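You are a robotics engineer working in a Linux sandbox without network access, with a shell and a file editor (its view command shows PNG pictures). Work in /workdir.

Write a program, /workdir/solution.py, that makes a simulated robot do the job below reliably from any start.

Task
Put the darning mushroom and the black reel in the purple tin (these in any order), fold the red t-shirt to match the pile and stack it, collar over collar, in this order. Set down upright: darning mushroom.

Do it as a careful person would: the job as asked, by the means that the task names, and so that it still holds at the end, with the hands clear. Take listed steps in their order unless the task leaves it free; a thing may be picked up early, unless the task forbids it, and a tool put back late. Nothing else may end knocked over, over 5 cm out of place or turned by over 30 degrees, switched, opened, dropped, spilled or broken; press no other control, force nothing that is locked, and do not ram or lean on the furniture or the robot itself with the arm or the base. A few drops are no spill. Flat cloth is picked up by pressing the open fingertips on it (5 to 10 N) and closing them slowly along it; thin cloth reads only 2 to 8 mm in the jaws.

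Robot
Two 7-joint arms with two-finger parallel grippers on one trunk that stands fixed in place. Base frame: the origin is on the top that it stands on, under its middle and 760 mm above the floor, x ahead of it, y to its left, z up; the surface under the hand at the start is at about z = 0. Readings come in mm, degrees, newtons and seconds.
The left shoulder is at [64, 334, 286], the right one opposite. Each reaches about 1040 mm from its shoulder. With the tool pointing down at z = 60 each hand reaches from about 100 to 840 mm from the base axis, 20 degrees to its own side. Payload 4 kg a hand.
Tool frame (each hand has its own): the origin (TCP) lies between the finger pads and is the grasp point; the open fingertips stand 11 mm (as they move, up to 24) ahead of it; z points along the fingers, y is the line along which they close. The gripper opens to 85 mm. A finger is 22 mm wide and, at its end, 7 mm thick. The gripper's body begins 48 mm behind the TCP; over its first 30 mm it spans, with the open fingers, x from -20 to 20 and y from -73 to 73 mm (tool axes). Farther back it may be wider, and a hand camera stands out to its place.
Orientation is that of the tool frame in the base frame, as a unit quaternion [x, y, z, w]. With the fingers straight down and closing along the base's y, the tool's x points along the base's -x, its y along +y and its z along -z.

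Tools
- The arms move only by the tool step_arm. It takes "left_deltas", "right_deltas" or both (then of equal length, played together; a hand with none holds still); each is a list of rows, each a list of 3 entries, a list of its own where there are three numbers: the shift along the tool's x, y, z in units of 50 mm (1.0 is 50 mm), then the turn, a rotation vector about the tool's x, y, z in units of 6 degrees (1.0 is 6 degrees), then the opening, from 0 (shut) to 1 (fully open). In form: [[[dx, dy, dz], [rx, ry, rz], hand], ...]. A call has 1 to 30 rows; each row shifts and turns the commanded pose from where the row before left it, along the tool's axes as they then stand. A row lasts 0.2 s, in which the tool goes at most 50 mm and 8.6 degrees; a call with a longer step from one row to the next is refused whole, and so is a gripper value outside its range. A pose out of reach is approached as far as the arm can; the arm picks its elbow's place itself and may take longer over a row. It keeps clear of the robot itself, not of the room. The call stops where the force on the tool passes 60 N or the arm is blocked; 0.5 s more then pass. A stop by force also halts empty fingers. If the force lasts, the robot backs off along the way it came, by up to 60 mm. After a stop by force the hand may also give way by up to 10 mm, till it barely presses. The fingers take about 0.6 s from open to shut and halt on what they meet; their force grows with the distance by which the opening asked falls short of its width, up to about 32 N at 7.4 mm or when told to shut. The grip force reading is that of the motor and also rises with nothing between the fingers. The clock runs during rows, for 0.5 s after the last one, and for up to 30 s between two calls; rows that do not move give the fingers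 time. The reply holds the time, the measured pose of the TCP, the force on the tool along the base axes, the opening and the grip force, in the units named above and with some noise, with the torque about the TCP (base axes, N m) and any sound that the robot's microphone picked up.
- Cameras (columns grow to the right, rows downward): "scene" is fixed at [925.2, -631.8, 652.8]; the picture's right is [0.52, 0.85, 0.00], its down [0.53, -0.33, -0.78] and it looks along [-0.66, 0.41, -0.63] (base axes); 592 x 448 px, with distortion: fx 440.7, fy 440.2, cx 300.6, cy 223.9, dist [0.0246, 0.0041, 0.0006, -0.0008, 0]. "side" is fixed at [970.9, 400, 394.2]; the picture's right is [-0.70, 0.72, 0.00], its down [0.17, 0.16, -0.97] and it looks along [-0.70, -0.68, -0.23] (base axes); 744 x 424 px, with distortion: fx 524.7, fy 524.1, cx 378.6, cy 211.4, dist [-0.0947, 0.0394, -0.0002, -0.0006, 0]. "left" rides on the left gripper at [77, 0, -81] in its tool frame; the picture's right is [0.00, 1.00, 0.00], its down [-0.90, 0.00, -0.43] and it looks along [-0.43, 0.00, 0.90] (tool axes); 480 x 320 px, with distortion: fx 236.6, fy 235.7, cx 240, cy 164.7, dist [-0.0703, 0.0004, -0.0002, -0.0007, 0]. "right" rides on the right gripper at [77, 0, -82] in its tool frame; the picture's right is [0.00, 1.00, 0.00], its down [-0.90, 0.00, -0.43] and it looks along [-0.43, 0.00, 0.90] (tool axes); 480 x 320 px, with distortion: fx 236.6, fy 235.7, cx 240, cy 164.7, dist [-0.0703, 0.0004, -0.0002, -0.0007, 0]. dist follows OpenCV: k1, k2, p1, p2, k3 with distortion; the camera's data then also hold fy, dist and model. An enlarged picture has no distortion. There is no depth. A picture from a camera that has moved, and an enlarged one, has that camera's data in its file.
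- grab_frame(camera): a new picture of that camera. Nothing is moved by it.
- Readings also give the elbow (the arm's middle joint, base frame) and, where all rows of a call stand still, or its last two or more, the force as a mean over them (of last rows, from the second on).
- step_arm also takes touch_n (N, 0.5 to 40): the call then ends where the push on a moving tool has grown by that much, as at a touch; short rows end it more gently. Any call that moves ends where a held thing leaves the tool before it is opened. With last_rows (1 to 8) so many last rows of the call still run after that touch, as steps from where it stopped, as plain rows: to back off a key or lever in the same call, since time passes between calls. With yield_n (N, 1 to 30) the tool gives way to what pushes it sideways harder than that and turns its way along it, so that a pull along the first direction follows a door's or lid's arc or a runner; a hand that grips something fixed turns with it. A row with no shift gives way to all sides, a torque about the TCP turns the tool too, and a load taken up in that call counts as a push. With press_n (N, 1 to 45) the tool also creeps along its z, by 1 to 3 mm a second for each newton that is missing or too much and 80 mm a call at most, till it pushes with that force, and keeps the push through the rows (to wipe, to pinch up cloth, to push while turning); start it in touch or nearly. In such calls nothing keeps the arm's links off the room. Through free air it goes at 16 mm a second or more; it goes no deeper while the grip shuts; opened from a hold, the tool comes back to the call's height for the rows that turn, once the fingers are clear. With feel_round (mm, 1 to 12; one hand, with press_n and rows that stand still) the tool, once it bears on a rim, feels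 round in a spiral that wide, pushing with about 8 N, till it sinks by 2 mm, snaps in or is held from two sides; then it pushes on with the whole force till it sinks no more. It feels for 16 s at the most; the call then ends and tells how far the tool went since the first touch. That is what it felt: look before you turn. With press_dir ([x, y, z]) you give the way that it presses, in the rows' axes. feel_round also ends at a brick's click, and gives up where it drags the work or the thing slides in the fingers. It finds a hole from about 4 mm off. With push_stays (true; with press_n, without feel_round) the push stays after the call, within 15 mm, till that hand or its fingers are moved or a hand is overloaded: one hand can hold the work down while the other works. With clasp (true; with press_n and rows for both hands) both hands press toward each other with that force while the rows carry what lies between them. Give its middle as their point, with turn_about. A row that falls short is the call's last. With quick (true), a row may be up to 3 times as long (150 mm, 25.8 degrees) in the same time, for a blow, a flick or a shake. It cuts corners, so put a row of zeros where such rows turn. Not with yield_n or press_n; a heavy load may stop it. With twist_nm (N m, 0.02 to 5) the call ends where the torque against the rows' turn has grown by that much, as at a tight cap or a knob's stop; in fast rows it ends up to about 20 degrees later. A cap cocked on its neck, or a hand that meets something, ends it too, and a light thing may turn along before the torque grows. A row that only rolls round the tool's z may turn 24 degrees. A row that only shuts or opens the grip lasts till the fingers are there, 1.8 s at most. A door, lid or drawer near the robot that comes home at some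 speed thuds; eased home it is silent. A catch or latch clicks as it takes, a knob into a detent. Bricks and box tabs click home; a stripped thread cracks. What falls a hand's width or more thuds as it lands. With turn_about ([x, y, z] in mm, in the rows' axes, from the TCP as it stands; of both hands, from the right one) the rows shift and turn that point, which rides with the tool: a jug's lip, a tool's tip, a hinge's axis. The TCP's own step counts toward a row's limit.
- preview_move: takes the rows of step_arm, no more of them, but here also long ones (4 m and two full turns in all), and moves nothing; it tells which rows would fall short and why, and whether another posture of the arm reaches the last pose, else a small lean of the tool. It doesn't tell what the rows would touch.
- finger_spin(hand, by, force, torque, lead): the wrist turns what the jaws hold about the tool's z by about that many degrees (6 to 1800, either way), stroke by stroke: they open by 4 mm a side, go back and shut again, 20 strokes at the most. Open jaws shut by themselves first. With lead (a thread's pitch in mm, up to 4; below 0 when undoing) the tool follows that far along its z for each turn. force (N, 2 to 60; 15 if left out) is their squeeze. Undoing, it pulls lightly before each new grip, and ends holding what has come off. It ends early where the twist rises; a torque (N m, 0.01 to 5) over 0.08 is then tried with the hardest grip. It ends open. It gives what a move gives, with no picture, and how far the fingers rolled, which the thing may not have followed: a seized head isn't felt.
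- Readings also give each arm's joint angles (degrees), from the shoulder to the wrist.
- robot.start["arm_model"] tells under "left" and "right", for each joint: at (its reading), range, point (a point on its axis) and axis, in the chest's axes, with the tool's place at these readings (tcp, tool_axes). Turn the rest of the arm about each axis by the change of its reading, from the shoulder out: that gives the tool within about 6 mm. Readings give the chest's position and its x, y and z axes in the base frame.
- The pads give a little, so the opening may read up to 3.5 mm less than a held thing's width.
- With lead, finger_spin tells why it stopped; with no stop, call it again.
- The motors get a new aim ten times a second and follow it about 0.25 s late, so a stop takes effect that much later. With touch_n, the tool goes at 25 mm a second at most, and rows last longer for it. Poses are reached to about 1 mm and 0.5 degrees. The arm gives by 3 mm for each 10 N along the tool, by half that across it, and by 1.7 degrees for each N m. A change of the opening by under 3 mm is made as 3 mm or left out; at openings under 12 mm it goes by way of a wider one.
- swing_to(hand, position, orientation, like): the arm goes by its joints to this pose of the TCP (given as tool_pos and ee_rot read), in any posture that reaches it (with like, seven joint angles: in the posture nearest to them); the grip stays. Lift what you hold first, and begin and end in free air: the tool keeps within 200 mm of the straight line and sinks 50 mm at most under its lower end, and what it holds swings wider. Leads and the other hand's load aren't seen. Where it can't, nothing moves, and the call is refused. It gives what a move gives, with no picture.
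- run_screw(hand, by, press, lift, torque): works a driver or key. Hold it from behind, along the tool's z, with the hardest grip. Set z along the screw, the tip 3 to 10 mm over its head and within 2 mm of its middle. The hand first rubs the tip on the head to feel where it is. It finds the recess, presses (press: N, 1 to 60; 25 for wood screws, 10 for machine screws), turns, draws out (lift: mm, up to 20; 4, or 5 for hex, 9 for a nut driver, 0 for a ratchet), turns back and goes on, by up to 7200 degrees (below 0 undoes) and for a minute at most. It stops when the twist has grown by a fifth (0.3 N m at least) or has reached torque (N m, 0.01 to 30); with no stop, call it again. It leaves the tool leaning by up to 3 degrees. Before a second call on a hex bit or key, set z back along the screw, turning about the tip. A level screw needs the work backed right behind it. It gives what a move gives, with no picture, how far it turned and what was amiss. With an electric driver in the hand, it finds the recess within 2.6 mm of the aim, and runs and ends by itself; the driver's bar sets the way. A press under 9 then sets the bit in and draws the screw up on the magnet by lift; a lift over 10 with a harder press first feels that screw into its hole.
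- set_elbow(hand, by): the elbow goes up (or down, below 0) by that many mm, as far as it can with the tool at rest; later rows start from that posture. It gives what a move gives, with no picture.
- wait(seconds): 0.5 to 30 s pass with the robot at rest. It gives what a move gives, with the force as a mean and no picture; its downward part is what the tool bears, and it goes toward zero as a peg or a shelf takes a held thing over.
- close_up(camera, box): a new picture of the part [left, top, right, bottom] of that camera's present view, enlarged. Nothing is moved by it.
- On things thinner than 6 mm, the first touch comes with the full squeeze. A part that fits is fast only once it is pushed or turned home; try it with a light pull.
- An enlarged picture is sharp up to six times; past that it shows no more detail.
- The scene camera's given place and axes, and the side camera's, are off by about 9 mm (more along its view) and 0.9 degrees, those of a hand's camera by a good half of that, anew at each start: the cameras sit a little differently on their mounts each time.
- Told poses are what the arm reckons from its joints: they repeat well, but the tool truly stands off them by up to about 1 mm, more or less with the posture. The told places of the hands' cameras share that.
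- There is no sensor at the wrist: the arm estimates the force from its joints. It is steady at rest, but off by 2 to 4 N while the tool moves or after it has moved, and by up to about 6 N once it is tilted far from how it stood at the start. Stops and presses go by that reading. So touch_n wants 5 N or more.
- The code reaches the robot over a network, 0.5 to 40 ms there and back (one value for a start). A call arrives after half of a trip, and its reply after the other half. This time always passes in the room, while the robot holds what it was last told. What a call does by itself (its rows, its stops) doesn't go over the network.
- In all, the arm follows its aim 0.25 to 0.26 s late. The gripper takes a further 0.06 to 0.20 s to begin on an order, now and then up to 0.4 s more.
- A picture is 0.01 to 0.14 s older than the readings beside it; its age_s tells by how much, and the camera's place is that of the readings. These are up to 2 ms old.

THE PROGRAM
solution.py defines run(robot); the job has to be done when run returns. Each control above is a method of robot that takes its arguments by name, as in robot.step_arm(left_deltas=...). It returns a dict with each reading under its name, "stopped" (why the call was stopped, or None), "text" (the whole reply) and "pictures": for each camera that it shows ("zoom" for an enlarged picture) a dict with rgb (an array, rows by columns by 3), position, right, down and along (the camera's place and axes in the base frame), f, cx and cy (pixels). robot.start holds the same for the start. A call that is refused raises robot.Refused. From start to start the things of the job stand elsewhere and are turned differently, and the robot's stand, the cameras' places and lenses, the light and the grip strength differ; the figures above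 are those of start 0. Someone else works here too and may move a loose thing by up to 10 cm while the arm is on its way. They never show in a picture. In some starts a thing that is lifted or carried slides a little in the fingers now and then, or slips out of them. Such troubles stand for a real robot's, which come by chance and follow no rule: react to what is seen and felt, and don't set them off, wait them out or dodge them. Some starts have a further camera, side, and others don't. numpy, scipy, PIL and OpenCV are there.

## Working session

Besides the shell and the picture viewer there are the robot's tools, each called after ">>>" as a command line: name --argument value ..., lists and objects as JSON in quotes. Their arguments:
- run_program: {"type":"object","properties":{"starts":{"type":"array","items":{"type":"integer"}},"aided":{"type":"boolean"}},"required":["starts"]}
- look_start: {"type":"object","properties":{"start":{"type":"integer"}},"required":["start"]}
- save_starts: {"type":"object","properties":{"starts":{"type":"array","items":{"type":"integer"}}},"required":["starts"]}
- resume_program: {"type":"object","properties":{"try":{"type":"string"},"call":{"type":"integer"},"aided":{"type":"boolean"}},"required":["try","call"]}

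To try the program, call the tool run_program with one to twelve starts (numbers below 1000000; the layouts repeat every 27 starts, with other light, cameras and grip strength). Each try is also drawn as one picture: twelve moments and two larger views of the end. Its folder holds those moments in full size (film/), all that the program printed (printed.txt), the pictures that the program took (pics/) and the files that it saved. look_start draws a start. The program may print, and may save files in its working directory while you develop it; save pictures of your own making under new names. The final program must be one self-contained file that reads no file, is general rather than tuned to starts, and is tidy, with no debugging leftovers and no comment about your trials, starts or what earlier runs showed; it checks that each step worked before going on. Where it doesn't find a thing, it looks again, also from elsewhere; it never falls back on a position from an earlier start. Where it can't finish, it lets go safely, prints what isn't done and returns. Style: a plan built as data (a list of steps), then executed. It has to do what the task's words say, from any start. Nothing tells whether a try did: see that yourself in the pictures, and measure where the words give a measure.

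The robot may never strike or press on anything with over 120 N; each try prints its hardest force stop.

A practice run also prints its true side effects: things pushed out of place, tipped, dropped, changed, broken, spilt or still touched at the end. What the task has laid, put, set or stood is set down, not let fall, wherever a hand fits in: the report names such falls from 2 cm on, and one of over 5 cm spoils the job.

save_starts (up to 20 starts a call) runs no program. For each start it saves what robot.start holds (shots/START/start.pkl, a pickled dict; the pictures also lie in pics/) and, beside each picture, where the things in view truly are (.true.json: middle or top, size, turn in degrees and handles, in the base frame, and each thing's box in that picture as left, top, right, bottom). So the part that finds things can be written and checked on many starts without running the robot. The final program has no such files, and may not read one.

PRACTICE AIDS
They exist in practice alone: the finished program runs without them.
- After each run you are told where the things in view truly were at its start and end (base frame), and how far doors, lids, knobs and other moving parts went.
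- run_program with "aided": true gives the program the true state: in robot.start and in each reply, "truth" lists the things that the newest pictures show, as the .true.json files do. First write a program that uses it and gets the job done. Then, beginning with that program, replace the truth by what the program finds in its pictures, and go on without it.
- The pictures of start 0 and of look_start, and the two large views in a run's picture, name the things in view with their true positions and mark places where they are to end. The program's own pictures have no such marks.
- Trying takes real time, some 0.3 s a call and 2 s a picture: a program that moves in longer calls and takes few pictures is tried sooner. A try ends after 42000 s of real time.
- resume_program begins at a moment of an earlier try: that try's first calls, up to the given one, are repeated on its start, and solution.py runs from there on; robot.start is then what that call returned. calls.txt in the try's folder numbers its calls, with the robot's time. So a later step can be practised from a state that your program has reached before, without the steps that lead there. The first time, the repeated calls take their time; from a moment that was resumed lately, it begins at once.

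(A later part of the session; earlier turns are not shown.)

```bash
cd /workdir; cat src/g_cloth.py src/h_spread.py
```

```text
# ---------------------------------------------------------------- handling cloth

PINCH_GAP, INSET, LAYER, FOLD_HOLD = 40.0, 24.0, 1.7, 64.0
LEANS = np.arange(-54.0, 55, 6)


@dataclass
class Hold:
    """A pinch at an edge: the inner finger comes down on the spot and the outer one sweeps the edge up to it."""
    spot: np.ndarray
    inward: np.ndarray
    layers: int = 2
    ground: float = 0.0
    leeway: float = 40.0

    def variants(self):
        """The hold itself and turned about its spot, each with a cost."""
        return [(1.5 * abs(way), replace(self, inward=toward(heading(self.inward) + way * self.leeway)))
                for way in (0, 1, -1)]

    def aim(self, yaw):
        extra = LAYER * (self.layers - 2)
        side = left_of(self.inward)
        tilts = LEANS[:, None] * side + np.degrees(np.arcsin(extra / PINCH_GAP)) * self.inward
        lean = np.radians(LEANS)
        height = (self.ground + 0.5 + extra / 2 + 10 * np.abs(np.sin(lean))
                  - (FINGERTIP - finger_length(PINCH_GAP)) * np.cos(lean))
        place = self.spot - PINCH_GAP / 2 * self.inward + (10 * np.cos(lean) * (5 * lean).clip(-1, 1))[:, None] * side
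        return Aim(np.c_[place, height], yaw, PINCH_GAP, tilts=tilts)

    def shut(self, pose):
        """The pose in which the jaws have closed on the inner finger."""
        return moved(pose, (PINCH_GAP / 2 - 2) * self.inward, 2.5 + LAYER * (self.layers - 2) / 2, 0)


def hold_at(tip, inset=INSET):
    return Hold(tip.point + inset * tip.inward, tip.inward)


def landing_aim(point, yaw):
    """An aim for letting go, with no finger lower than the point and little lean along the closing line."""
    ahead, sideways = (grid.ravel()[:, None] for grid in np.meshgrid(LEANS, np.arange(-24.0, 25, 8)))
    rise = 10 * np.abs(np.sin(np.radians(ahead))) + 15 * np.abs(np.sin(np.radians(sideways)))
    return Aim(point + rise * [0, 0, 1], yaw, tilts=ahead * toward(yaw) + sideways * toward(yaw + 90),
               extra=(sideways[:, 0] / 16) ** 2)


@dataclass
class Move:
    """Pinch, carry along a course of ({hand: point}, turn), and let go with a stroke that flattens the edge."""
    holds: dict
    course: list
    stroke: np.ndarray
    outcome: np.ndarray
    span: float = 0.0
    cost: float = 0.0
    yaws: dict = None
    pinches: dict = None
    path: list = None


def laying_course(holds, span, frame, side, depth, level=0.0):
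    """Lifts the cloth till it hangs, and lowers it while moving, so that it trails along the frame's axis."""
    spots = {hand: hold.spot for hand, hold in holds.items()}
    across = {hand: side * span / 2 * (1 if hand == "left" else -1) for hand in holds}
    if len(holds) == 2:
        turn = wrap(heading(side * left_of(frame.axis)) - heading(spots["left"] - spots["right"]))
    else:
        turn = wrap(heading(frame.axis) - heading(*(hold.inward for hold in holds.values())))
    course = [({hand: np.r_[frame.at(along, across[hand]), level + height] for hand in holds}, turn)
              for along, height in ((depth + 35, depth + 20), (depth / 2 + 10, depth / 2), (50, 48), (0, 10))]
    middle, top = np.mean(list(spots.values()), 0), frame.at(depth + 35)
    lift = Frame(middle + 0.3 * (top - middle), toward(heading(side * left_of(frame.axis)) - 0.7 * turn))
    height = depth + level + 20 if level else 0.75 * depth
    return [({hand: np.r_[lift.at(side * across[hand]), height] for hand in holds}, 0.3 * turn)] + course


def folding_course(holds, landings, rest):
    """Arcs over which the held edges turn over to their landing places and come to rest at that height."""
    course = []
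    for angle in np.radians([35, 70, 110, 145, 180]):
        share = (1 - np.cos(angle)) / 2
        course.append(({hand: np.r_[hold.spot + share * (landings[hand] - hold.spot),
                                    4 + share * (rest - 4) + (6 + 0.35 * norm(landings[hand] - hold.spot)) * np.sin(angle)]
                        for hand, hold in holds.items()}, 0.0))
    return course


def end_holds(frame, edges, layers):
    """Holds for both hands on the lower edge of the folded shirt, which they meet this far along its frame."""
    return {hand: Hold(frame.at(edge + INSET, side * FOLD_HOLD), frame.axis, layers, leeway=20)
            for hand, edge, side in zip(HANDS, edges, (1, -1))}


def hem_move(frame, edges, crease):
    """Turns the hem over toward the collar."""
    holds = end_holds(frame, edges, 4)
    landings = {hand: frame.at(2 * crease - edge - INSET - 14, side * FOLD_HOLD)
                for hand, edge, side in zip(HANDS, edges, (1, -1))}
    return Move(holds, folding_course(holds, landings, 26), 28 * frame.axis, None)


def stack_move(frame, edges, top, desk):
    """Lifts the folded shirt by its crease and lays it on the pile, collar end first, which turns it face up."""
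    holds, length, pile = end_holds(frame, edges, 8), top - np.mean(edges), desk.pile
    line = Frame(pile.at(length / 2 - INSET), -pile.axis)
    course = laying_course(holds, 2 * FOLD_HOLD, line, -1, length - INSET, PILE_TOP + 10)
    return Move(holds, course, 28 * pile.axis, corners_of(pile, *desk.pile_size))


class ClothHands:
    """Plans and makes moves with cloth in one hand or both."""

    def __init__(self, eyes):
        self.eyes, self.arms, self.planner = eyes, eyes.arms, eyes.planner
        self.thicknesses = []

    def grips(self, hand, hold):
        """The best few ways for a hand to take this hold, with its camera on either side: cost, hold and yaw."""
        grips, bearing = [], self.planner.bearing(hand, hold.spot)
        for side in (90, -90):
            options = []
            for cost, variant in hold.variants():
                yaw = bearing + wrap(heading(variant.inward) + side - bearing)
                options.append((cost + self.planner.fit({hand: variant.aim(yaw)})[1], cost, variant, yaw))
            grips += sorted(options, key=lambda option: option[0])[:2]
        grips.sort(key=lambda grip: grip[0])
        return [grip[1:] for grip in grips if grip[0] < grips[0][0] + 4 * FEASIBLE]

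    def stage(self, points, yaws, stroke=None):
        """Poses for one stage of a course, with the hands turned to these yaws as far as they can, and the cost."""
        aims, twist = {}, 0.0
        for hand, point in points.items():
            bearing = self.planner.bearing(hand, point)
            yaw = np.clip(yaws[hand], bearing - 130, bearing + 130)
            twist += ((yaw - yaws[hand]) / 25) ** 2 * (len(points) - 0.97)
            aims[hand] = Aim(point, yaw)
            if stroke is not None:
                before, after = (landing_aim(point + share * np.r_[stroke, 30], yaw) for share in (0, 1))
                costs = [self.planner.options(hand, aim)[2] for aim in (before, after)]
                aims[hand] = replace(before, extra=before.extra + (costs[1] - costs[0]).clip(0))
        poses, cost = self.planner.fit(aims)
        return poses, cost + twist

    def trace(self, move, bound=np.inf):
        """Poses along a move's course and their worst cost; gives up once that passes the bound."""
        path, worst = [], 0.0
        for points, turn in reversed(move.course):
            if worst < bound:
                yaws = {hand: yaw + turn for hand, yaw in move.yaws.items()}
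                poses, cost = self.stage(points, yaws, None if path else move.stroke)
                path, worst = [poses] + path, max(worst, cost)
        return path, worst

    def plan(self, move, bound):
        """The move with the cheapest hand poses filled in, or None if it costs more than the bound."""
        best = None
        for grips in itertools.product(*(self.grips(hand, hold) for hand, hold in move.holds.items())):
            costs, holds, yaws = (dict(zip(move.holds, values)) for values in zip(*grips))
            pinches, cost = self.planner.fit({hand: hold.aim(yaws[hand]) for hand, hold in holds.items()})
            cost += move.cost + sum(costs.values())
            path, worst = self.trace(replace(move, yaws=yaws), bound - cost)
            if cost + worst < bound:
                bound = cost + worst
                best = replace(move, holds=holds, cost=bound, yaws=yaws, pinches=pinches, path=path)
        return best

    def choose(self, moves, limit=3 * FEASIBLE):
        """The cheapest of these moves, or None if all of them cost more than the limit."""
        best = None
        for move in sorted(moves, key=lambda move: move.cost):
            best = self.plan(move, best.cost if best else limit) or best
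        return best

    def correction(self, hand, hold, cloth):
        """How far the edge lies from where it was seen before, by a close look from the hovering hand."""
        sheet = Sheet(hold.spot, 100, 1.0)
        rgb, seen = self.eyes.view(hand).from_above(sheet, hold.ground + 2 * hold.layers)
        red = opened(is_red(rgb), 1)
        nearest = ndimage.distance_transform_edt(~seen, return_distances=False, return_indices=True)
        distance = sheet.distance(red[tuple(nearest)])
        edge = cloth.outline[norm(cloth.outline - (hold.spot - INSET * hold.inward)) < 38]
        shifts = np.array(list(itertools.product(np.arange(-24.0, 25), repeat=2)))
        misfit = np.abs(sheet.read(distance, edge + shifts[:, None])).clip(0, 10).mean(1) if len(edge) else 0
        shift = shifts[(misfit + 0.06 * norm(shifts)).argmin()]
        if sheet.read(distance, hold.spot + shift) > -3 or np.min(misfit) > 6:
            raise Trouble("the cloth is not where it was seen")
        return shift

    def check_holds(self, hands):
        if any(self.arms.gap(hand) < 0.9 for hand in hands):
            raise Trouble("the cloth is not in the fingers")

    def pinch(self, move, cloth):
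        arms = self.arms
        arms.travel({hand: moved(pose, up=70) for hand, pose in move.pinches.items()}, [move.pinches] + move.path)
        shifts = {hand: self.correction(hand, hold, cloth) for hand, hold in move.holds.items()}
        arms.move(*({hand: moved(pose, shifts[hand], up) for hand, pose in move.pinches.items()}
                    for up in (35, 14, 5, 0)))
        relief = {hand: 0.3 * max(0.0, arms.force(hand)[2] - 14) for hand in move.holds}
        arms.move({hand: moved(hold.shut(arms.pose[hand]), up=relief[hand]) for hand, hold in move.holds.items()},
                  rows=5)
        self.check_holds(move.holds)
        self.thicknesses = [arms.gap(hand) for hand in move.holds]

    def stretch(self, span):
        """Raises the two holds and draws them apart to this span, or till the cloth is taut; gives the span."""
        arms = self.arms
        arms.carry([self.planner.fit({hand: Aim(pose[:3] + [0, 0, 90], pose[YAW], liked=pose[TILT])
                                      for hand, pose in arms.pose.items()})[0]])
        line = arms.pose["left"][:2] - arms.pose["right"][:2]
        if span < norm(line) + 6:
            return norm(line)
        widening = unit(line) * (span - norm(line)) / 2
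        slack = arms.move(self.planner.fit({
            hand: Aim(pose[:3] + np.r_[widening * way, 0], pose[YAW], liked=pose[TILT])
            for (hand, pose), way in zip(arms.pose.items(), (1, -1))})[0], step=5, touch_n=5)
        self.check_holds(HANDS)
        return norm(arms.pose["left"][:2] - arms.pose["right"][:2]) - (0 if slack else 10)

    def narrowed(self, move, span):
        """The path for a held line of another length, with the change shared as suits the arms best."""
        options = []
        for share in (0.5, 0.0, 1.0):
            course = []
            for points, turn in move.course:
                change = unit(points["right"] - points["left"]) * (move.span - span)
                course.append(({"left": points["left"] + share * change,
                                "right": points["right"] - (1 - share) * change}, turn))
            path, cost = self.trace(replace(move, course=course))
            options.append((cost + abs(share - 0.5) * abs(move.span - span) / 20, path))
        return min(options, key=lambda option: option[0])[1]

    def perform(self, move, cloth):
        self.pinch(move, cloth)
        self.arms.carry(self.narrowed(move, self.stretch(move.span)) if move.span else move.path)
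        self.check_holds(move.holds)
        self.let_go(move.holds, move.stroke)

    def let_go(self, hands, stroke):
        steps = ((0, 0, 18), (0, 0, 30), (0, 0, 30), (0, 0, 30), (0.3, 0, 30), (0.65, 1, 30), (1, 4, 30),
                 (1.1, 25, 30), (1.1, 70, 30))
        self.arms.move(*({hand: moved(self.arms.pose[hand], share * stroke, up, gap) for hand in hands}
                         for share, up, gap in steps))


# ---------------------------------------------------------------- spreading the shirt

FURTHER_MOVE = 5.0
RELAY_PAIRS = [(a, b) for a, b in itertools.permutations(CORNERS, 2) if a[0] == b[0] or a[1] == b[1]]
LINE_SHAPE = np.array([(-30, 0), (120, 55), (250, 70), (380, 70), (490, 30), (490, -30), (380, -70), (250, -70), (120, -55)])
LONG_SHAPE = np.array([(0, 250), (100, 240), (200, 210), (290, 150), (290, 0), (290, -150), (200, -210), (100, -240),
                       (0, -250), (-15, -120), (-15, 0), (-15, 120)])
DEEP_SHAPE = np.array([(-10, 170), (120, 200), (250, 235), (350, 220), (440, 170), (440, 0), (440, -170), (350, -220),
                       (250, -235), (120, -200), (-10, -170), (-20, -60), (-20, 60)])
FLAT_SHAPE = np.r_[PATTERN, [(u, side * v) for side in (1, -1) for u, v in ((0, 50), (0, 105), (85, 155), (170, 155))]]


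def spot_of(corner, face=1):
    """Where a corner is pinched, in the frame of a shirt that lies face down (1) or face up (-1)."""
    return (CORNERS[corner] + INSET * CORNER_INWARD[corner]) * [1, face]


class Relay:
    """Laying the shirt flat by two of its corners, with a given face down."""

    def __init__(self, pair, face):
        self.pair, self.face = pair, face
        self.finishes = face == 1 and any(name == "hem" for name, _ in pair)
        left, right = (spot_of(corner, face) for corner in pair)
        middle, trailing = (left + right) / 2, left_of(unit(right - left))
        self.side = np.sign(trailing @ (SHIRT_MIDDLE - middle))
        self.held = Frame(middle, self.side * trailing)
        self.span, self.shape = norm(left - right), self.held.local(FLAT_SHAPE)

    def result(self, frames):
        """The shirt's frames after it has been laid from these frames of the held line."""
        origin, ahead = (frames.at(*self.held.local(np.array(point))) for point in ((0.0, 0.0), (1.0, 0.0)))
        return Frame(origin, ahead - origin)


class Placer:
    """Finds where on the desk the shirt can be laid so that the next moves are in reach."""

    def __init__(self, desk, hands):
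        self.desk, self.hands, self.planner = desk, hands, hands.planner
        self.relays = [Relay(pair, face) for pair in RELAY_PAIRS for face in (1, -1)]
        axes = toward(np.arange(0.0, 360, 10))
        self.frames = Frame(np.repeat(desk.places, len(axes), 0), np.tile(axes, (len(desk.places), 1)))
        self.samples = self.sample_folds()
        self.rankings = self.rank_relays()

    @staticmethod
    def spaced(frames, cost, count, distance, angle):
        """The cheapest frames, with their costs, that differ by that distance or that angle."""
        cost, chosen = cost.copy(), []
        while len(chosen) < count and cost.min() < np.inf:
            best = Frame(frames.origin[cost.argmin()], frames.axis[cost.argmin()])
            chosen.append((cost.min(), best))
            cost[(norm(frames.origin - best.origin) < distance) & (frames.axis @ best.axis > toward(angle)[0])] = np.inf
        return chosen

    def layings(self, hands, span, side, shape, overhang):
        """The better frames for the held line, with cloth of this shape trailing along their axes, and their costs."""
        frames, depth = self.frames, shape[:, 0].max()

        def reach(along, z):
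            if len(hands) == 1:
                return self.planner.reach(hands[0], frames.at(along), z)
            return self.planner.reach_of_both(frames.at(along, side * span / 2), frames.at(along, -side * span / 2), z)

        cost = np.maximum(reach(0, 0), reach(depth + 35, depth + 20))
        keep = np.argsort(cost + self.desk.crowding(frames.at(depth * 0.9), 40))[:len(cost) // 5]
        frames, cost = Frame(frames.origin[keep], frames.axis[keep]), cost[keep]
        cost += np.max([self.desk.crowding(frames.at(u, v), overhang) for u, v in shape], 0)
        cost += 0.4 * np.max([self.desk.crowding(frames.at(u + 35, v), 200) for u, v in shape if u > depth / 2], 0)
        return frames, cost

    def rank(self, hands, span, side, shape, afterwards, overhang):
        frames, cost = self.layings(hands, span, side, shape, overhang)
        return self.spaced(frames, cost + afterwards(frames), 2, 70, 18)

    def side_cost(self, frames):
        """A cost for folding in the sides of a shirt that lies in these frames."""
        return np.max([self.planner.reach_of_either(frames.at(u, side * v)) + self.desk.crowding(frames.at(u, side * v), 5)
                       for side in (1, -1) for u, v in ((10, 150), (305, 235))], 0)

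    def end_cost(self, frame):
        """The cost of folding up the hem of a shirt in this frame and of stacking it."""
        crease = NECK[0] - self.desk.pile_size[0]
        moves = (self.hands.choose([move]) for move in (
            hem_move(frame, (0, 0), crease), stack_move(frame, (crease, crease), NECK[0], self.desk)))
        return max(move.cost if move else 3 * FEASIBLE for move in moves)

    def sample_folds(self):
        frames = self.frames
        ends = [self.planner.reach_of_both(frames.at(u, FOLD_HOLD), frames.at(u, -FOLD_HOLD)) for u in (20, 325)]
        turn = np.abs(wrap(heading(frames.axis) - heading(self.desk.pile.axis)))
        rough = self.side_cost(frames) + np.max(ends, 0) + over(turn - 70, 22) + self.desk.crowding(frames.at(400), 30)
        return [(self.end_cost(frame), frame) for cost, frame in self.spaced(frames, rough, 70, 45, 15) if cost < 14]

    def folding_cost(self, frames):
        """A cost for folding and stacking a shirt that lies face down in these frames, from the samples around."""
        weights = np.array([np.exp(-(norm(frames.origin - frame.origin) / 42) ** 2
                                   - (norm(frames.axis - frame.axis) / 0.26) ** 2) for _, frame in self.samples])
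        costs = np.array([cost for cost, _ in self.samples])
        return self.side_cost(frames) + (costs @ weights + 0.05 * 5 * FEASIBLE) / (weights.sum(0) + 0.05)

    def rank_relays(self):
        """The best frames for each relay, rated with all the moves that have to follow it till the shirt is folded."""
        layings, picks, costs = {}, {}, {}
        for relay in self.relays:
            layings[relay] = frames, cost = self.layings(HANDS, relay.span, relay.side, relay.shape, -5)
            result = relay.result(frames)
            picks[relay] = {pair: self.planner.reach_of_both(*(result.at(*spot_of(c, relay.face)) for c in pair))
                            for pair in RELAY_PAIRS}
            costs[relay] = cost + (self.folding_cost(result) if relay.finishes else np.inf)
        for _ in range(3):
            least = {relay: cost.min() for relay, cost in costs.items()}
            for relay, (_, cost) in layings.items():
                onward = np.min([picks[relay][other.pair] + least[other] for other in self.relays], 0)
                costs[relay] = np.minimum(costs[relay], cost + FURTHER_MOVE + onward)
        return {relay: self.spaced(layings[relay][0], cost, 4, 70, 18) for relay, cost in costs.items()}

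    def line_frames(self, hand):
        def afterwards(frames):
            ends = frames.at(0), frames.at(440)
            return np.minimum(self.planner.reach_of_both(*ends), self.planner.reach_of_both(*ends[::-1]))
        if hand not in self.rankings:
            self.rankings[hand] = self.rank([hand], 0, 1, LINE_SHAPE, afterwards, -40)
        return self.rankings[hand]

    def sheet_frames(self, span, side, shape):
        def afterwards(frames):
            far = shape[:, 0].max() - 30
            return 0.4 * self.planner.reach_of_both(frames.at(far, side * 150), frames.at(far, -side * 150))
        if (span, side) not in self.rankings:
            self.rankings[span, side] = self.rank(HANDS, span, side, shape, afterwards, -30)
        return self.rankings[span, side]


class Spreader:
    """Turns the heap into a flat shirt, face down, one looked-at move after the other."""

    def __init__(self, shirt):
        self.shirt, self.hands = shirt, shirt.hands
        self.placer = Placer(shirt.desk, shirt.hands)
        self.last, self.blind_lays = None, 0

    @staticmethod
    def laying(holds, span, side, shape, ranking, extra=0.0):
        for cost, frame in ranking:
            yield Move(holds, laying_course(holds, span, frame, side, shape[:, 0].max()), -25 * frame.axis,
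                       np.array([frame.at(u, v) for u, v in shape]), span, 0.7 * cost + extra)

    def usable(self, tip):
        return self.shirt.desk.overhang(tip.point) < 12

    def drags(self, cloth):
        """Hanging the shirt from one tip and drawing it out into a line."""
        for tip in filter(self.usable, cloth.tips()[:4] or [cloth.tip_at(cloth.ends()[0])]):
            for hand in HANDS:
                yield from self.laying({hand: hold_at(tip)}, 0, 1, LINE_SHAPE, self.placer.line_frames(hand),
                                       40 * (tip.share - 0.2) + 0.5)

    def stretches(self, tips, extra=0.0):
        """Stretching the shirt between two tips, whichever corners they may be."""
        span, shape = (460, LONG_SHAPE) if norm(tips[0].point - tips[1].point) > 345 else (290, DEEP_SHAPE)
        for order, side in itertools.product(itertools.permutations(tips), (1, -1)):
            holds = {hand: hold_at(tip, 22) for hand, tip in zip(HANDS, order)}
            if all(map(self.usable, tips)) and self.hands.planner.reach_of_both(*(t.point for t in order)) < 14:
                yield from self.laying(holds, span, side, shape, self.placer.sheet_frames(span, side, shape), extra)

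    def untanglings(self, cloth):
        """The two ends of a line; after a stretch, the tip that hung lowest and one of those that were held."""
        tips = cloth.tips()
        if self.last is None or len(tips) < 2 or self.blind_lays >= 3:
            return
        held = [pose[:2] for pose in self.last.path[-1].values()]
        near = [min(tips, key=lambda tip: norm(tip.point - spot) + 150 * tip.share) for spot in held]
        if len(held) == 1:
            far = max(tips, key=lambda tip: norm(tip.point - held[0]) - 200 * tip.share)
        else:
            line = Frame(held[0], unit(held[1] - held[0]))
            far = max(tips, key=lambda tip: abs(line.local(tip.point)[1]) - 500 * tip.share)
        for tip, thickness in zip(near, self.hands.thicknesses):
            if norm(tip.point - far.point) > (300 if len(held) == 1 else 170):
                yield from self.stretches((tip, far), 15 * tip.share + 0.8 * thickness - 7)

    def relayings(self, corners, face):
        """Laying the shirt flat by two neighbouring corners that are in sight."""
        for relay in self.placer.relays:
            tips = [corners.get((name, side * face)) for name, side in relay.pair]
            if all(tips) and all(map(self.usable, tips)) and self.hands.planner.reach_of_both(
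                    *(tip.point for tip in tips)) < 14:
                holds = {hand: hold_at(tip) for hand, tip in zip(HANDS, tips)}
                yield from self.laying(holds, relay.span + 12, relay.side, relay.shape, self.placer.rankings[relay])

    def spread(self):
        """Gives the frame of the flat shirt."""
        self.last = None
        for _ in range(16):
            cloth, move = self.shirt.look(), None
            frame, misfit = cloth.fit_pattern() if cloth.spread > 0.58 else (None, 1.0)
            if misfit < 0.63:
                face = self.shirt.face(frame)
                if face == 1 and cloth.lies_flat(frame) and max(
                        self.placer.side_cost(frame), self.placer.end_cost(frame)) < 2.5 * FEASIBLE:
                    return frame
                move = self.hands.choose(self.relayings(cloth.corners(frame), face), 6 * FEASIBLE)
            if move is None:
                move = self.hands.choose(self.untanglings(cloth))
                self.blind_lays += 1
            if move is None:
                move, self.blind_lays = self.hands.choose(self.drags(cloth), 6 * FEASIBLE), 0
            if move is None:
                raise Trouble("the shirt lies out of reach")
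            self.last = None
            self.shirt.handle(move, cloth)
            self.last = move
        raise Trouble("the shirt does not come to lie flat")
```

```bash
cd /workdir; cat src/i_fold.py dev/hooks.py dev/x1.py dev/x2.py dev/S.py dev/mock.py
```

```text
# ---------------------------------------------------------------- folding and stacking

class Shirt:
    """Spreads, folds and stacks the red t-shirt."""

    def __init__(self, eyes, desk):
        self.eyes, self.desk, self.hands = eyes, desk, ClothHands(eyes)
        self.spreader = Spreader(self)
        self.expected = ring(desk.shirt_place, 140)
        self.frame = self.hand = self.view = None

    def look(self, z=5.0):
        self.hand, self.view, sheet, mask = self.eyes.inspect(is_red, z, 0.2 * SHIRT_AREA, self.expected)
        cloth = Cloth(sheet, mask)
        self.expected = cloth.outline[::len(cloth.outline) // 14]
        return cloth

    def face(self, frame):
        """1 if the shirt lies face down, -1 if face up."""
        collar = corners_of(Frame(frame.at(370), frame.axis), 150, 190)
        return -1 if shows_front(self.eyes.close_up(self.hand, self.view, at_level(collar, 5)), frame) else 1

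    def handle(self, move, cloth):
        self.hands.perform(move, cloth)
        self.expected = self.expected if move.outcome is None else move.outcome

    def spread(self):
        self.frame = self.spreader.spread()

    def flap_holds(self, cloth, side):
        """Holds on what lies beyond the side crease: the hem's corner and the sleeve, or else the farthest bulge."""
        along, across = (self.frame.local(cloth.outline) * [1, side]).T
        beyond = across - self.desk.pile_size[1] / 2

        def hold(u):
            edge = across[np.abs(along - u) < 7].max()
            return Hold(self.frame.at(u, side * (edge - INSET + 2)), -side * left_of(self.frame.axis))

        if beyond.max() < 20:
            return []
        corner = (across - along).argmax()
        if beyond[corner] > 25 and beyond[along > 240].max() > 25:
            return [hold(along[corner] + 15), hold(along[np.where(along > 240, across, 0).argmax()])]
        return [hold(along[beyond > beyond.max() - 4].mean())]

    def flap_move(self, holds):
        landings = {}
        for hand, hold in holds.items():
            along, across = self.frame.local(hold.spot)
            landings[hand] = self.frame.at(along, np.sign(across) * self.desk.pile_size[1] - across)
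        inward = next(iter(holds.values())).inward
        return Move(holds, folding_course(holds, landings, 14), 32 * inward, None)

    def fold_side(self, side):
        for _ in range(3):
            cloth = self.look()
            holds = self.flap_holds(cloth, side)
            if not holds:
                return
            together = self.hands.choose([self.flap_move(dict(zip(HANDS, order))) for order in
                                          itertools.permutations(holds, 2)], FEASIBLE)
            for move in [together] if together else [
                    self.hands.choose([self.flap_move({hand: hold}) for hand in HANDS], 6 * FEASIBLE) for hold in holds]:
                if move is None:
                    raise Trouble("a side of the shirt lies out of reach")
                self.handle(move, cloth)

    def strip(self, cloth):
        """Centres the frame on the folded strip; gives where along it the hands meet its lower edge, and its top."""
        self.frame = Frame(self.frame.at(0, np.mean(np.percentile(self.frame.local(cloth.points)[:, 1], [1, 99]))),
                           self.frame.axis)
        along, across = self.frame.local(cloth.points).T
        return [along[np.abs(across - side * FOLD_HOLD) < 10].min() for side in (1, -1)], along.max()

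    def fold_hem(self):
        cloth = self.look(8)
        edges, top = self.strip(cloth)
        move = self.hands.choose([hem_move(self.frame, edges, top - self.desk.pile_size[0])], 6 * FEASIBLE)
        if move is None:
            raise Trouble("the hem lies out of reach")
        self.handle(move, cloth)

    def stack(self):
        self.desk.find_pile(corners_of(self.desk.pile, *self.desk.pile_size))
        cloth = self.look(12)
        edges, top = self.strip(cloth)
        move = self.hands.choose([stack_move(self.frame, edges, top, self.desk)], 6 * FEASIBLE)
        if move is None:
            raise Trouble("the folded shirt cannot be carried to the pile")
        self.handle(move, cloth)
        self.look(PILE_TOP + 15)


# ---------------------------------------------------------------- the job

class Job:
    """The robot's parts, and the steps of the plan."""

    def __init__(self, robot):
        self.arms = Arms(robot, Planner(robot.start))
        self.eyes = Eyes(robot, self.arms)
        self.desk = self.tin = self.shirt = None

    def survey(self):
        self.desk = Desk(self.eyes)
        self.arms.planner.heights = self.desk.heights
        self.tin, self.shirt = Tin(self.eyes), Shirt(self.eyes, self.desk)

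    def let_go(self):
        """Lowers whatever the hands may hold till they touch, opens them and raises them."""
        arms = self.arms
        holding = [hand for hand in HANDS if arms.pose[hand][GAP] == 0 and arms.gap(hand) > 0.9]
        with suppress(Trouble):
            if holding:
                arms.carry([{hand: moved(arms.pose[hand], up=min(0, 90 - arms.pose[hand][2])) for hand in holding}])
                arms.move({hand: moved(arms.pose[hand], up=min(0, 15 - arms.pose[hand][2])) for hand in holding},
                          step=5, touch_n=6)
        for hand in HANDS:
            with suppress(Trouble):
                if arms.pose[hand][GAP] < 40:
                    arms.shift([hand], gap=42)
                if arms.pose[hand][2] < 110:
                    arms.shift([hand], up=110 - arms.pose[hand][2])


@dataclass
class Step:
    """A part of the job; after trouble the plan goes on from the step that `back_to` names, or from this one."""
    name: str
    action: object
    tries: int = 4
    back_to: str = None


PLAN = [
    Step("survey the desk", lambda job: job.survey()),
    Step("put the darning mushroom in the tin", lambda job: job.tin.stow(MUSHROOM)),
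    Step("put the black reel in the tin", lambda job: job.tin.stow(REEL)),
    Step("spread the shirt face down", lambda job: job.shirt.spread(), 6),
    Step("fold in its left side", lambda job: job.shirt.fold_side(1)),
    Step("fold in its right side", lambda job: job.shirt.fold_side(-1)),
    Step("fold up its hem", lambda job: job.shirt.fold_hem(), 2),
    Step("stack it on the pile", lambda job: job.shirt.stack(), 2),
]


def run(robot):
    job, index, failures, undone = Job(robot), 0, {}, []
    names = [step.name for step in PLAN]
    while index < len(PLAN):
        step = PLAN[index]
        try:
            step.action(job)
            index += 1
        except (Trouble, robot.Refused) as trouble:
            print(f"{step.name}: {trouble}")
            job.let_go()
            failures[index] = failures.get(index, 0) + 1
            if failures[index] < step.tries:
                index = names.index(step.back_to or step.name)
            elif "tin" in step.name:
                undone.append(step.name)
                index += 1
            else:
                undone += names[index:]
                break
    print("not done: " + "; ".join(undone) if undone else "all steps are done")


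# ================================================================ development hooks
import builtins, pickle, time, traceback
MOCK = globals().get("MOCK", False)
DEV = dict(n=0, tag="start", job=None, truth=None, t0=time.time(), time=0)
np.set_printoptions(precision=0, suppress=True, linewidth=250)
def log(*a):
    with open("log.txt", "a") as f: builtins.print(*a, file=f)
def ints(v): return np.rint(np.asarray(v, float)).astype(int).tolist()
def print(*a): log("##", *a); builtins.print(*a)
class Spy:
    def __init__(s, robot): s.r = robot; s.start = robot.start; s.Refused = robot.Refused
    def step_arm(s, **kw):
        if time.time() - DEV["t0"] > DEV.get("limit", 8400): raise RuntimeError("dev time limit")
        t = time.time(); r = s.r.step_arm(**kw); arms = DEV["job"].arms; DEV["time"] = r["time"]
        n = len(kw.get("left_deltas") or kw.get("right_deltas")); parts = []
        for h in HANDS:
            if h + "_deltas" in kw:
                parts.append(f"{h[0]} {ints(arms.pose[h][:6])} e{norm(tcp_of(arms.pose[h]) - r[h + '_tool_pos']):.0f} F{ints(r[h + '_ft_force'])} g{r[h + '_finger_gap']} j{ints(r[h + '_joint angles'])}".replace(", ", " "))
        log(f"  . {DEV['tag']} t={r['time']} n{n} [{time.time() - t:.0f}s]", " | ".join(parts))
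        for l in r["text"].split("\n"):
            if l and not l.startswith(("left_", "right_", "time", "chest")) and "joints allow" not in l: log("  !", l[:260])
        return r
    def keep(s, r, key, name):
        p = dict(r["pictures"][key]); p["truth"] = r.get("truth"); p["time"] = DEV["time"]
        if DEV["job"]: p["pose"] = {h: moved(DEV["job"].arms.now(h), gap=DEV["job"].arms.gap(h)) for h in HANDS}
        DEV["file"] = f"p{DEV['n']:03d}_{DEV['tag']}_{name}.pkl"
        pickle.dump(p, open(DEV["file"], "wb")); DEV["n"] += 1
        for t in r.get("truth") or []:
            if "centre" in t or "own_corners" in t: DEV.setdefault("things", {})[t["name"]] = t
        return r
    def grab_frame(s, camera): return s.keep(s.r.grab_frame(camera=camera), camera, camera)
    def close_up(s, camera, box): return s.keep(s.r.close_up(camera=camera, box=box), "zoom", "z" + camera)
def snap(*cams):
    for c in cams:
        if c in DEV["spy"].start["pictures"] and not MOCK: DEV["spy"].grab_frame(c)
def hook(cls, name, tag=None, before=None, after=None):
    f = getattr(cls, name)
    def g(*a, **k):
        old = DEV["tag"]; DEV["tag"] = tag or old; t = time.process_time()
        try:
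            if before: before(*a, **k)
            r = f(*a, **k); DEV["cpu"] = time.process_time() - t
            if after: after(r, *a, **k)
            return r
        except Trouble as e:
            if tag: log("  trouble in", name, e)
            raise
        finally: DEV["tag"] = old
    setattr(cls, name, g)
def true(name): return DEV.get("things", {}).get(name, {})
def shirt_truth():
    t = true("red t-shirt")
    return np.array(t["own_corners"] + [t["neck"]], float) if t else None
def true_face():
    C = shirt_truth()
    if C is None: return 0
    cross = lambda a, b, c: (b[0] - a[0]) * (c[1] - a[1]) - (b[1] - a[1]) * (c[0] - a[0])
    return int(np.sign(sum(cross(C[0], C[i], C[i + 1]) for i in (1, 2)) + cross(C[2], C[4], C[3]))) * (1 if MOCK else FACE_SIGN)
FACE_SIGN = -1
def note(**kw): pickle.dump(kw, open(DEV["file"][:-4] + ".note", "wb"))
def after_look(c, shirt, *a):
    C = shirt_truth(); note(outline=c.outline)
    log(f"LOOK {DEV['file']} t={DEV['time']} wall={time.time() - DEV['t0']:.0f} spread {c.spread:.2f} truth", None if C is None else ints(C), true("red t-shirt").get("lies_open"), true("red t-shirt").get("top_z"))
hook(Job, "__init__", after=lambda r, job, robot: DEV.update(job=job))
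def after_desk(r, d, eyes):
    log("DESK", ints(d.pile.origin), ints(heading(d.pile.axis)), ints(d.pile_size), "true", true("folded yellow t-shirt").get("centre"), true("folded yellow t-shirt").get("yaw"), "places", len(d.places))
    pickle.dump(dict(corner=d.sheet.corner, clear=d.clearances.astype("f2"), pile=(d.pile.origin, d.pile.axis), size=d.pile_size, places=d.places), open("desk.note", "wb"))
hook(Desk, "__init__", "desk", after=after_desk)
hook(Desk, "find_pile", "pile")
hook(Tin, "look_for", "things")
hook(Tin, "approach", "approach")
hook(Tin, "stow", "stow")
hook(Tin, "track", after=lambda r, tin, v: log("TIN", DEV["file"], ints(tin.frame.origin), ints(heading(tin.frame.axis)), "true", true("purple tin").get("centre"), true("purple tin").get("yaw")))
hook(Tin, "locate", after=lambda r, tin, t, v, near, radius: log("FIND", DEV["file"], t.name, r, ints(tin.places.get(t, [0, 0])), round(float(t.find(v, tin.places[t], 15, tin.level(tin.places[t]))[1]), 2) if r else "", "true", true(t.name).get("centre"), true(t.name).get("tilt")))
hook(Shirt, "look", "look", after=after_look)
hook(Cloth, "fit_pattern", after=lambda r, c: log("FIT", ints(r[0].origin), ints(heading(r[0].axis)), round(r[1], 2), list(c.corners(r[0])), "flat", c.lies_flat(r[0]), "foldcost", [round(float(f(r[0])), 1) for f in (DEV["job"].shirt.spreader.placer.side_cost, DEV["job"].shirt.spreader.placer.end_cost)]))
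def after_face(r, shirt, frame):
    note(frame=(frame.origin, frame.axis), face=true_face()); log("FACE", DEV["file"], r, "true", true_face())
hook(Shirt, "face", "face", after=after_face)
hook(Placer, "end_cost", "rate")
hook(ClothHands, "choose", after=lambda m, *a: DEV["tag"] != "rate" and log("CHOSE", m and f"cost {m.cost:.1f} span {m.span:.0f} " + " ".join(f"{h} {ints(o.spot)} in {ints(heading(o.inward))} -> {ints(m.path[-1][h][:3])}" for h, o in m.holds.items()) + f" stroke {ints(heading(m.stroke))}", f"cpu {DEV['cpu']:.1f}"))
hook(ClothHands, "correction", after=lambda r, s, hand, hold, cloth: (note(spot=hold.spot + r, inward=hold.inward, outline=cloth.outline + r), log("CORR", DEV["file"], ints(r))))
hook(ClothHands, "pinch", "pinch", after=lambda r, s, move, c: snap(*move.holds))
hook(ClothHands, "stretch", "stretch", after=lambda r, s, span: log("STRETCH", ints(span), "->", ints(r)))
hook(ClothHands, "perform", "carry")
hook(ClothHands, "let_go", "letgo", before=lambda s, hands, stroke: snap("scene", *hands), after=lambda r, s, hands, stroke: snap(*hands))
hook(Job, "let_go", "recover", before=lambda job: snap("scene", "side"))
for _n in ("drags", "untanglings", "relayings"): hook(Spreader, _n, before=lambda *a, _n=_n: log("TRY", _n))
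for _n in ("fold_side", "fold_hem", "stack"): hook(Shirt, _n, before=lambda s, *a, _n=_n: log("STEP", _n, *a))
_run = run
def run(robot):
    DEV["spy"] = Spy(robot)
    if "setup" in globals(): setup(robot)
    try: _run(DEV["spy"])
    except Exception: log(traceback.format_exc()); builtins.print(traceback.format_exc()[-600:])
    DEV["tag"] = "end"; snap("scene", "side"); log("END t", DEV["time"], "wall", round(time.time() - DEV["t0"]))
def shows_front(view, frame): return true_face() == -1
def shows_front(view, frame): return true_face() == -1
PLAN[3:] = [Step("look", lambda job: job.shirt.look())]
import sys,glob,types,pickle,os,numpy as np,cv2
from PIL import Image
S=types.ModuleType('sol'); sys.modules['sol']=S; exec(compile(''.join(open(f).read() for f in sorted(glob.glob('/workdir/src/*.py'))),'sol','exec'),S.__dict__)
_pl={}; WB=True; CAL=not os.environ.get('NOCAL'); OFF=pickle.load(open('/workdir/dev/offsets.pkl','rb'))
def view(f):
    p=pickle.load(open(f,'rb')); cam=f[:-4].split('_')[-1].lstrip('z'); st=int(f.split('start')[1].split('/')[0]); gp=f'/workdir/shots/{st}/start.pkl'
    v=S.View(p,p['gains'] if 'gains' in p else S.white_gains(pickle.load(open(gp,'rb'))['pictures'][cam]['rgb']) if os.path.exists(gp) and WB else 1.)
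    if cam in S.HANDS and 'pose' in p and CAL: v.position+=S.axes_of(p['pose'][cam])@p.get('offset',OFF.get((st,cam),np.zeros(3)))
    v.T={}; v.p=p; v.name=f.split('start')[1].replace('.pkl','')
    for t in p.get('truth') or []:
        if 'centre' in t: v.T[t['name']]=t
    cam=f[:-4].split('_')[-1]; cam=cam[1:] if cam[0]=='z' else cam; v.cam=cam; v.zoom=f[:-4].split('_')[-1][0]=='z'
    if 'pose' in p:
        i=int(f.split('start')[1].split('/')[0])%27
        if i not in _pl: _pl[i]=S.Planner(pickle.load(open(f'/workdir/shots/{i}/start.pkl','rb')))
        for h,pose in p['pose'].items():
            first=len(S.HAND_BALLS)*(h==cam); v.hide_balls(_pl[i].balls(h,pose)[first:],S.RADII[first:])
            if h==cam: v.hide_fingers(pose)
    return v
def show(ims,cols,gamma=.75):
    ims=list(ims)
    while len(ims)%cols: ims.append(ims[0]*0)
    im=np.vstack([np.hstack(ims[i:i+cols]) for i in range(0,len(ims),cols)]).clip(0,255); Image.fromarray((255*(im/255.)**gamma).astype('u1')).save('/workdir/view/a.png')
def label(im,t,y=12): im=np.ascontiguousarray(im); cv2.putText(im,t,(2,y),0,.38,(255,255,0),1); return im
"""Local stand-in: IK arms, a crude cloth without self-collision, and flat-shaded pictures."""
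import sys,os,json,glob,time,pickle,numpy as np,cv2
sys.path.insert(0,'/workdir/dev')
from common import load,proj
from kin import Arm
from scipy.spatial.transform import Rotation as Rot
from scipy.spatial import Delaunay
HALF=np.array([(0,155),(260,155),(243,191),(305,245),(365,162),(408,57),(394,28),(388,0)],float); POLY=np.r_[HALF,HALF[-2::-1]*[1,-1]]
def R2(a): a=np.radians(a); return np.array([[np.cos(a),-np.sin(a)],[np.sin(a),np.cos(a)]])
class Cloth:
    def __init__(s,centre,rng,state):
        P=[]
        for a,b in zip(POLY,np.roll(POLY,-1,0)):
            n=max(1,round(np.linalg.norm(b-a)/22)); P+=[a+(b-a)*k/n for k in range(n)]
        c=POLY.astype('f4')
        P+=[(u,v+(i%2)*11) for i,u in enumerate(np.arange(0,410,19.)) for v in np.arange(-250,250,22.) if cv2.pointPolygonTest(c,(u,v+(i%2)*11),True)>12]
        s.uv=P=np.array(P); T=Delaunay(P).simplices; s.T=T=T[[cv2.pointPolygonTest(c,tuple(P[t].mean(0)),True)>0.5 for t in T]]
        E=np.unique(np.sort(np.r_[T[:,:2],T[:,1:],T[:,::2]],1),axis=0); s.groups=[]; E=list(map(tuple,E))
        while E:
            used=set(); g=[]; rest=[]
            for e in E:
                if e[0] in used or e[1] in used: rest.append(e)
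                else: g.append(e); used|=set(e)
            g=np.array(g); s.groups.append((g[:,0],g[:,1],np.linalg.norm(P[g[:,0]]-P[g[:,1]],axis=1))); E=rest
        s.idx=[np.linalg.norm(P-k,axis=1).argmin() for k in((0,155),(0,-155),(305,-245),(305,245),(388,0))]
        X=P-[200,0]
        if state=='heap':
            for k in range(4):
                X=X-X.mean(0); n=R2(rng.uniform(0,360))[0]; d=X@n-rng.uniform(15,50); X=X-2*np.maximum(d,0)[:,None]*n
            X=X-X.mean(0)
        else: X=(X*[1,state[1]])@R2(state[0]).T
        s.X=np.c_[X+centre,np.zeros(len(X))]; s.pins={}
    def step(s,tips,ground):
        if not s.pins: return
        X=s.X; w=np.ones(len(X))
        for h,(i,o) in s.pins.items(): X[i]=tips[h]+o; w[i]=0
        for it in range(3):
            old=X.copy(); g=ground(X); X[:,2]=np.where(w>0,np.maximum(X[:,2]-5,np.minimum(g,X[:,2]+3)),X[:,2])
            for k in range(4):
                for h,(i,o) in s.pins.items():
                    d=X-X[i[0]]; L=np.linalg.norm(d,axis=1)+1e-9; m=np.linalg.norm(s.uv-s.uv[i[0]],axis=1)*1.03+8
                    X-=d*(np.maximum(L-m,0)/L*w)[:,None]
                ww=w*np.where(X[:,2]<=g+.5,.25,1)
                for a,b,L0 in s.groups:
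                    d=X[b]-X[a]; L=np.linalg.norm(d,axis=1)+1e-9; e=L-L0; e=np.where((e<0)&(ww[a]+ww[b]<.6),e*.05,np.where(e<0,e*.8,e))
                    c=d*(e/L/(ww[a]+ww[b]+1e-9))[:,None]; X[a]+=c*ww[a,None]; X[b]-=c*ww[b,None]
                X[:,2]=np.where(w>0,np.maximum(X[:,2],np.minimum(g,old[:,2]+3)),X[:,2])
            st=(X[:,2]<=g+.5)&(w>0); m=np.linalg.norm(X[st,:2]-old[st,:2],axis=1)+1e-9
            X[st,:2]=old[st,:2]+(X[st,:2]-old[st,:2])*(np.maximum(m-.8,0)/m)[:,None]
class Mock:
    class Refused(Exception): pass
    def __init__(s,i,state='heap',seed=0):
        s.start=load(i); s.st={k:v for k,v in s.start.items() if k not in('pictures',)}; s.st['pictures']={}
        s.arm={h:Arm(s.start,h) for h in('left','right')}; s.q={h:s.arm[h].q0.copy() for h in s.arm}; s.t=0; s.calls=0
        s.cmd={h:(np.array(s.st[h+'_tool_pos'],float),Rot.from_quat(s.st[h+'_ee_rot'])) for h in s.arm}; s.gap={h:85. for h in s.arm}
        T={}
        for j in ([i,1] if i in(1,2,5,6,7,10,16,21,22,23) else [i] if i==11 else [i,0,4,8,9,13,14,3]):
          for f in glob.glob(f'/workdir/shots/{j}/pics/*.true.json'):
            for t in json.load(open(f))['things']:
                if 'centre' in t: T.setdefault(t['name'],t)
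        s.T=T; s.lay='A' if i in(1,2,5,6,7,10,16,21,22,23) else 'C' if i==11 else 'B'
        s.D={'A':(np.eye(2),np.zeros(2)),'C':(np.eye(2),np.array([0,-200.])),'B':(R2(45),np.array([353,-495.]))}[s.lay]
        s.obj={n:np.array(T[n]['centre'][:2]+[9.]) for n in('darning mushroom','black reel')}; s.held={}
        s.cloth=Cloth(np.array(T['red t-shirt']['centre'][:2]),np.random.default_rng(seed+i),state)
        s.mount={}
        for h in s.arm:
            p=s.start['pictures'][h]; R=s.cmd[h][1].as_matrix()
            s.mount[h]=(np.array(p['position'])-s.cmd[h][0])@R,np.array([p[k] for k in('right','down','along')])@R
        s.gains={c:sys.modules['sol'].white_gains(p['rgb']) for c,p in s.start['pictures'].items()}
        s.worst=dict(short=0,near=1e9)
    def toD(s,P): return (P[...,:2]-s.D[1])@s.D[0]
    def ground(s,X):
        p=s.T['folded yellow t-shirt']; l=(X[:,:2]-p['centre'][:2])@R2(p['yaw'])
        return np.where((np.abs(l)<[95,115]).all(1),51.,np.where(s.toD(X)[:,0]>556,-700.,0))
    def step_arm(s,left_deltas=None,right_deltas=None,touch_n=None):
        rows={h:r for h,r in(('left',left_deltas),('right',right_deltas)) if r}; n=len(next(iter(rows.values()))); assert n<=30 and all(len(r)==n for r in rows.values())
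        txt=''; stopped=None; s.calls+=1
        tipof=lambda h:s.cmd[h][0]+s.cmd[h][1].apply([0,0,24])
        for k in range(n):
            t0={h:tipof(h) for h in s.arm}
            for h,r in rows.items():
                d,w,g=r[k]; assert np.linalg.norm(d)<=1 and np.linalg.norm(w)*6<=8.6 and 0<=g<=1
                p,R=s.cmd[h]; p=p+R.apply(np.array(d)*50); R=R*Rot.from_rotvec(np.array(w)*6,degrees=True); s.cmd[h]=p,R
                s.q[h],e,a=s.arm[h].ik(p,R.as_matrix(),s.q[h],5)
                if e>4 or a>2: txt+=f'{h} {k} short {e:.0f} {a:.0f} q{np.degrees(s.q[h]).astype(int)}; '; s.worst['short']=max(s.worst['short'],e)
                old,s.gap[h]=s.gap[h],g*85; tip=tipof(h)
                if old>=1>s.gap[h]:
                    for nme,o in s.obj.items():
                        if np.linalg.norm(o[:2]-p[:2])<12 and p[2]<o[2]+64: s.held[h]=nme,R.inv().apply(o-p)
                    X=s.cloth.X; dd=np.linalg.norm(X[:,:2]-tip[:2],axis=1); i=np.argsort(dd); i=i[dd[i]<max(13,min(dd.min()+.1,17))]
                    if h not in s.held and len(i) and tip[2]<s.ground(tip[None])[0]+22:
                        i=i[:1] if np.ptp(s.cloth.uv[i],axis=0).max()<30 else i; s.cloth.pins[h]=i,(X[i]-tip)*[1,1,0]*.5
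                if s.gap[h]>10:
                    if h in s.held and s.gap[h]>30: s.held.pop(h)
                    if s.cloth.pins.pop(h,None) and not s.cloth.pins: s.cloth.X[:,2]=np.maximum(s.ground(s.cloth.X),np.minimum(0,s.cloth.X[:,2]))
                if h in s.held:
                    nme,o=s.held[h]; s.obj[nme]=p+R.apply(o)
                    if touch_n and s.obj[nme][2]<13: stopped='touch'
            m=max(1,int(max(np.linalg.norm(tipof(h)-t0[h]) for h in s.arm)/9))
            for j in range(m): s.cloth.step({h:t0[h]+(tipof(h)-t0[h])*(j+1)/m for h in s.arm},s.ground)
            if touch_n and len(s.cloth.pins)==2:
                a,b=(s.cloth.uv[s.cloth.pins[h][0]] for h in s.arm)
                if np.linalg.norm(tipof('left')-tipof('right'))>np.linalg.norm(a[:,None]-b,axis=-1).min()+8: stopped='touch'
            L=[]
            for h in s.arm:
                x,X,P,A=s.arm[h].fk(s.q[h]); c=[P[1],P[3],P[5],x-60*X[:,2]]; L.append(np.concatenate([np.linspace(a,b,10) for a,b in zip(c,c[1:])]))
            near=np.linalg.norm(L[0][:,None]-L[1],axis=-1).min(); s.worst['near']=min(s.worst['near'],near)
            if near<115: txt+=f'row {k} arms {near:.0f}; '
            s.t+=.2
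            if stopped: break
        for h in s.arm:
            x,X,P,_=s.arm[h].fk(s.q[h]); s.st[h+'_tool_pos']=list(x); s.st[h+'_ee_rot']=list(Rot.from_matrix(X).as_quat()); s.st[h+'_joint angles']=list(np.degrees(s.q[h])); s.st[h+'_elbow']=list(P[3])
            s.st[h+'_finger_gap']=max(round(s.gap[h],1),3.5*(h in s.cloth.pins),{'darning mushroom':21,'black reel':24}[s.held[h][0]] if h in s.held else 0)
        s.t+=.5; s.st['time']=round(s.t,1); s.st['text']=txt[:200]; s.st['stopped']=stopped; return dict(s.st)
    def cam(s,c):
        p=dict(s.start['pictures'][c]); p['cam']=c
        if c in s.arm:
            R=Rot.from_quat(s.st[c+'_ee_rot']).as_matrix(); p['position']=s.st[c+'_tool_pos']+R@s.mount[c][0]
            p['right'],p['down'],p['along']=s.mount[c][1]@R.T
        return p
    def render(s,p):
        H,W=p['rgb'].shape[:2]; u,v=np.meshgrid(np.arange(W),np.arange(H)); K=np.array([[p['f'],0,p['cx']],[0,p.get('fy',p['f']),p['cy']],[0,0,1]])
        f=cv2.undistortPoints(np.stack([u,v],-1).reshape(-1,1,2).astype('f4'),K,np.array(p.get('dist',[0]*5),float))[:,0]
        r=np.c_[f,np.ones(len(f))]@np.array([p[k] for k in('right','down','along')]); G=s.toD(p['position']+r*(-p['position'][2]/np.minimum(r[:,2],-.01))[:,None])
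        im=np.zeros((H*W,3),'u1'); im[:]=(100,96,88); im[(G[:,0]<290)&(G[:,1]>-430)]=(75,48,10); im[(G[:,0]>556)|(G[:,0]<-350)]=(90,95,100); im=im.reshape(H,W,3)
        def poly(P,col):
            uv,z=proj({**p,'dist':None},P)
            if z.min()>20 and (np.abs(uv-[W/2,H/2]).max(1)<[W*.8]).any():
                if (np.abs(uv-[W/2,H/2]).max()<W): uv=proj(p,P)[0]
                cv2.fillConvexPoly(im,cv2.convexHull((uv*16).astype('i4')),col,shift=4)
        def box(c,size,yaw,z0,z1,col): poly(np.array([np.r_[c[:2]+R2(yaw)@(np.array(size[:2])*[a,b]/2),z] for a in(1,-1) for b in(1,-1) for z in(z0,z1)]),col)
        def cyl(c,r0,r1,z0,z1,col): poly(np.array([np.r_[c[:2]+R2(a)[0]*r,z] for a in range(0,360,20) for r,z in((r0,z0),(r1,z1))]),col)
        B=lambda x,y:s.D[0]@[x,y]+s.D[1]; a0=45*(s.lay=='B')
        box(B(431,-560),(260,240),a0,0,25,(40,70,130)); box(B(-190,-120),(220,500),a0,0,40,(60,110,100))
        for n,col in(('small work board',(70,70,70)),('white pile board',(150,150,150)),('folded yellow t-shirt',(145,125,52)),('purple tin',(50,26,76))):
            t=s.T[n]; box(np.array(t['centre']),t['size'],t['yaw'],*t['foot_top_z'],col)
        t=s.T['folded yellow t-shirt']; c=np.array(t['centre'][:2])+R2(t['yaw'])@[0,70]; box(c,(90,8),t['yaw'],51,51,(120,104,44))
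        for b in((60,330),(60,-330),(0,0)): cyl(np.array(b),46,46,0,135,(120,120,120))
        o=s.obj['darning mushroom']; cyl(o,27,10,o[2]+3,o[2]+15,(125,99,70)); cyl(o,9,9,o[2],o[2]+64,(125,99,70)); o=s.obj['black reel']; cyl(o,12,12,o[2],o[2]+40,(28,28,28)); [cyl(o,r,r,o[2]+40,o[2]+40,(c,c,c)) for r,c in((12.7,150),(10.4,40),(5.5,150),(3,25))]
        X=s.cloth.X+[0,0,4]; uv,z=proj(p,X); ok=(z>30)&(np.abs(proj({**p,'dist':None},X)[0]-[W/2,H/2]).max(1)<W*.9)&(X[:,2]>-5)
        for t in s.cloth.T[ok[s.cloth.T].all(1)]:
            a=np.cross(X[t[1]]-X[t[0]],X[t[2]]-X[t[0]])[2]>0
            cv2.fillConvexPoly(im,(uv[t]*16).astype('i4'),(140,62,54) if a else (115,50,44),shift=4)
        return {**p,'rgb':(im/s.gains[p['cam']]).astype('u1')}
    def truth(s):
        C=s.cloth.X[s.cloth.idx].round().tolist()
        return [dict(name='red t-shirt',own_corners=C[:4],neck=C[4],lies_open=0,top_z=0)]+[dict(name=n,centre=list(o.round()),tilt=0) for n,o in s.obj.items()]
    def grab_frame(s,camera): return dict(pictures={camera:s.render(s.cam(camera))},truth=s.truth())
    def close_up(s,camera,box):
        p=s.cam(camera); H,W=p['rgb'].shape[:2]; assert 0<=box[0]<box[2]<=W and 0<=box[1]<box[3]<=H; k=W/(box[2]-box[0])
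        p.update(f=p['f']*k,cx=(p['cx']-box[0])*k,cy=(p['cy']-box[1])*k); p.pop('dist'); p.pop('fy')
        return dict(pictures={'zoom':s.render(p)},truth=s.truth())
if __name__=='__main__':
    i=int(sys.argv[1]); d=f'/workdir/mock/m_start{i}'; os.system(f'rm -rf {d}'); os.makedirs(d); os.chdir(d)
    import types; mod=types.ModuleType('sol'); sys.modules['sol']=mod; mod.MOCK=True
    exec(compile(open('/workdir/solution.py').read(),'/workdir/solution.py','exec'),mod.__dict__)
    m=Mock(i,eval(sys.argv[2]) if len(sys.argv)>2 else 'heap'); t=time.time(); mod.run(m); print('sim',round(m.t),'calls',m.calls,'wall',round(time.time()-t),m.worst)
```

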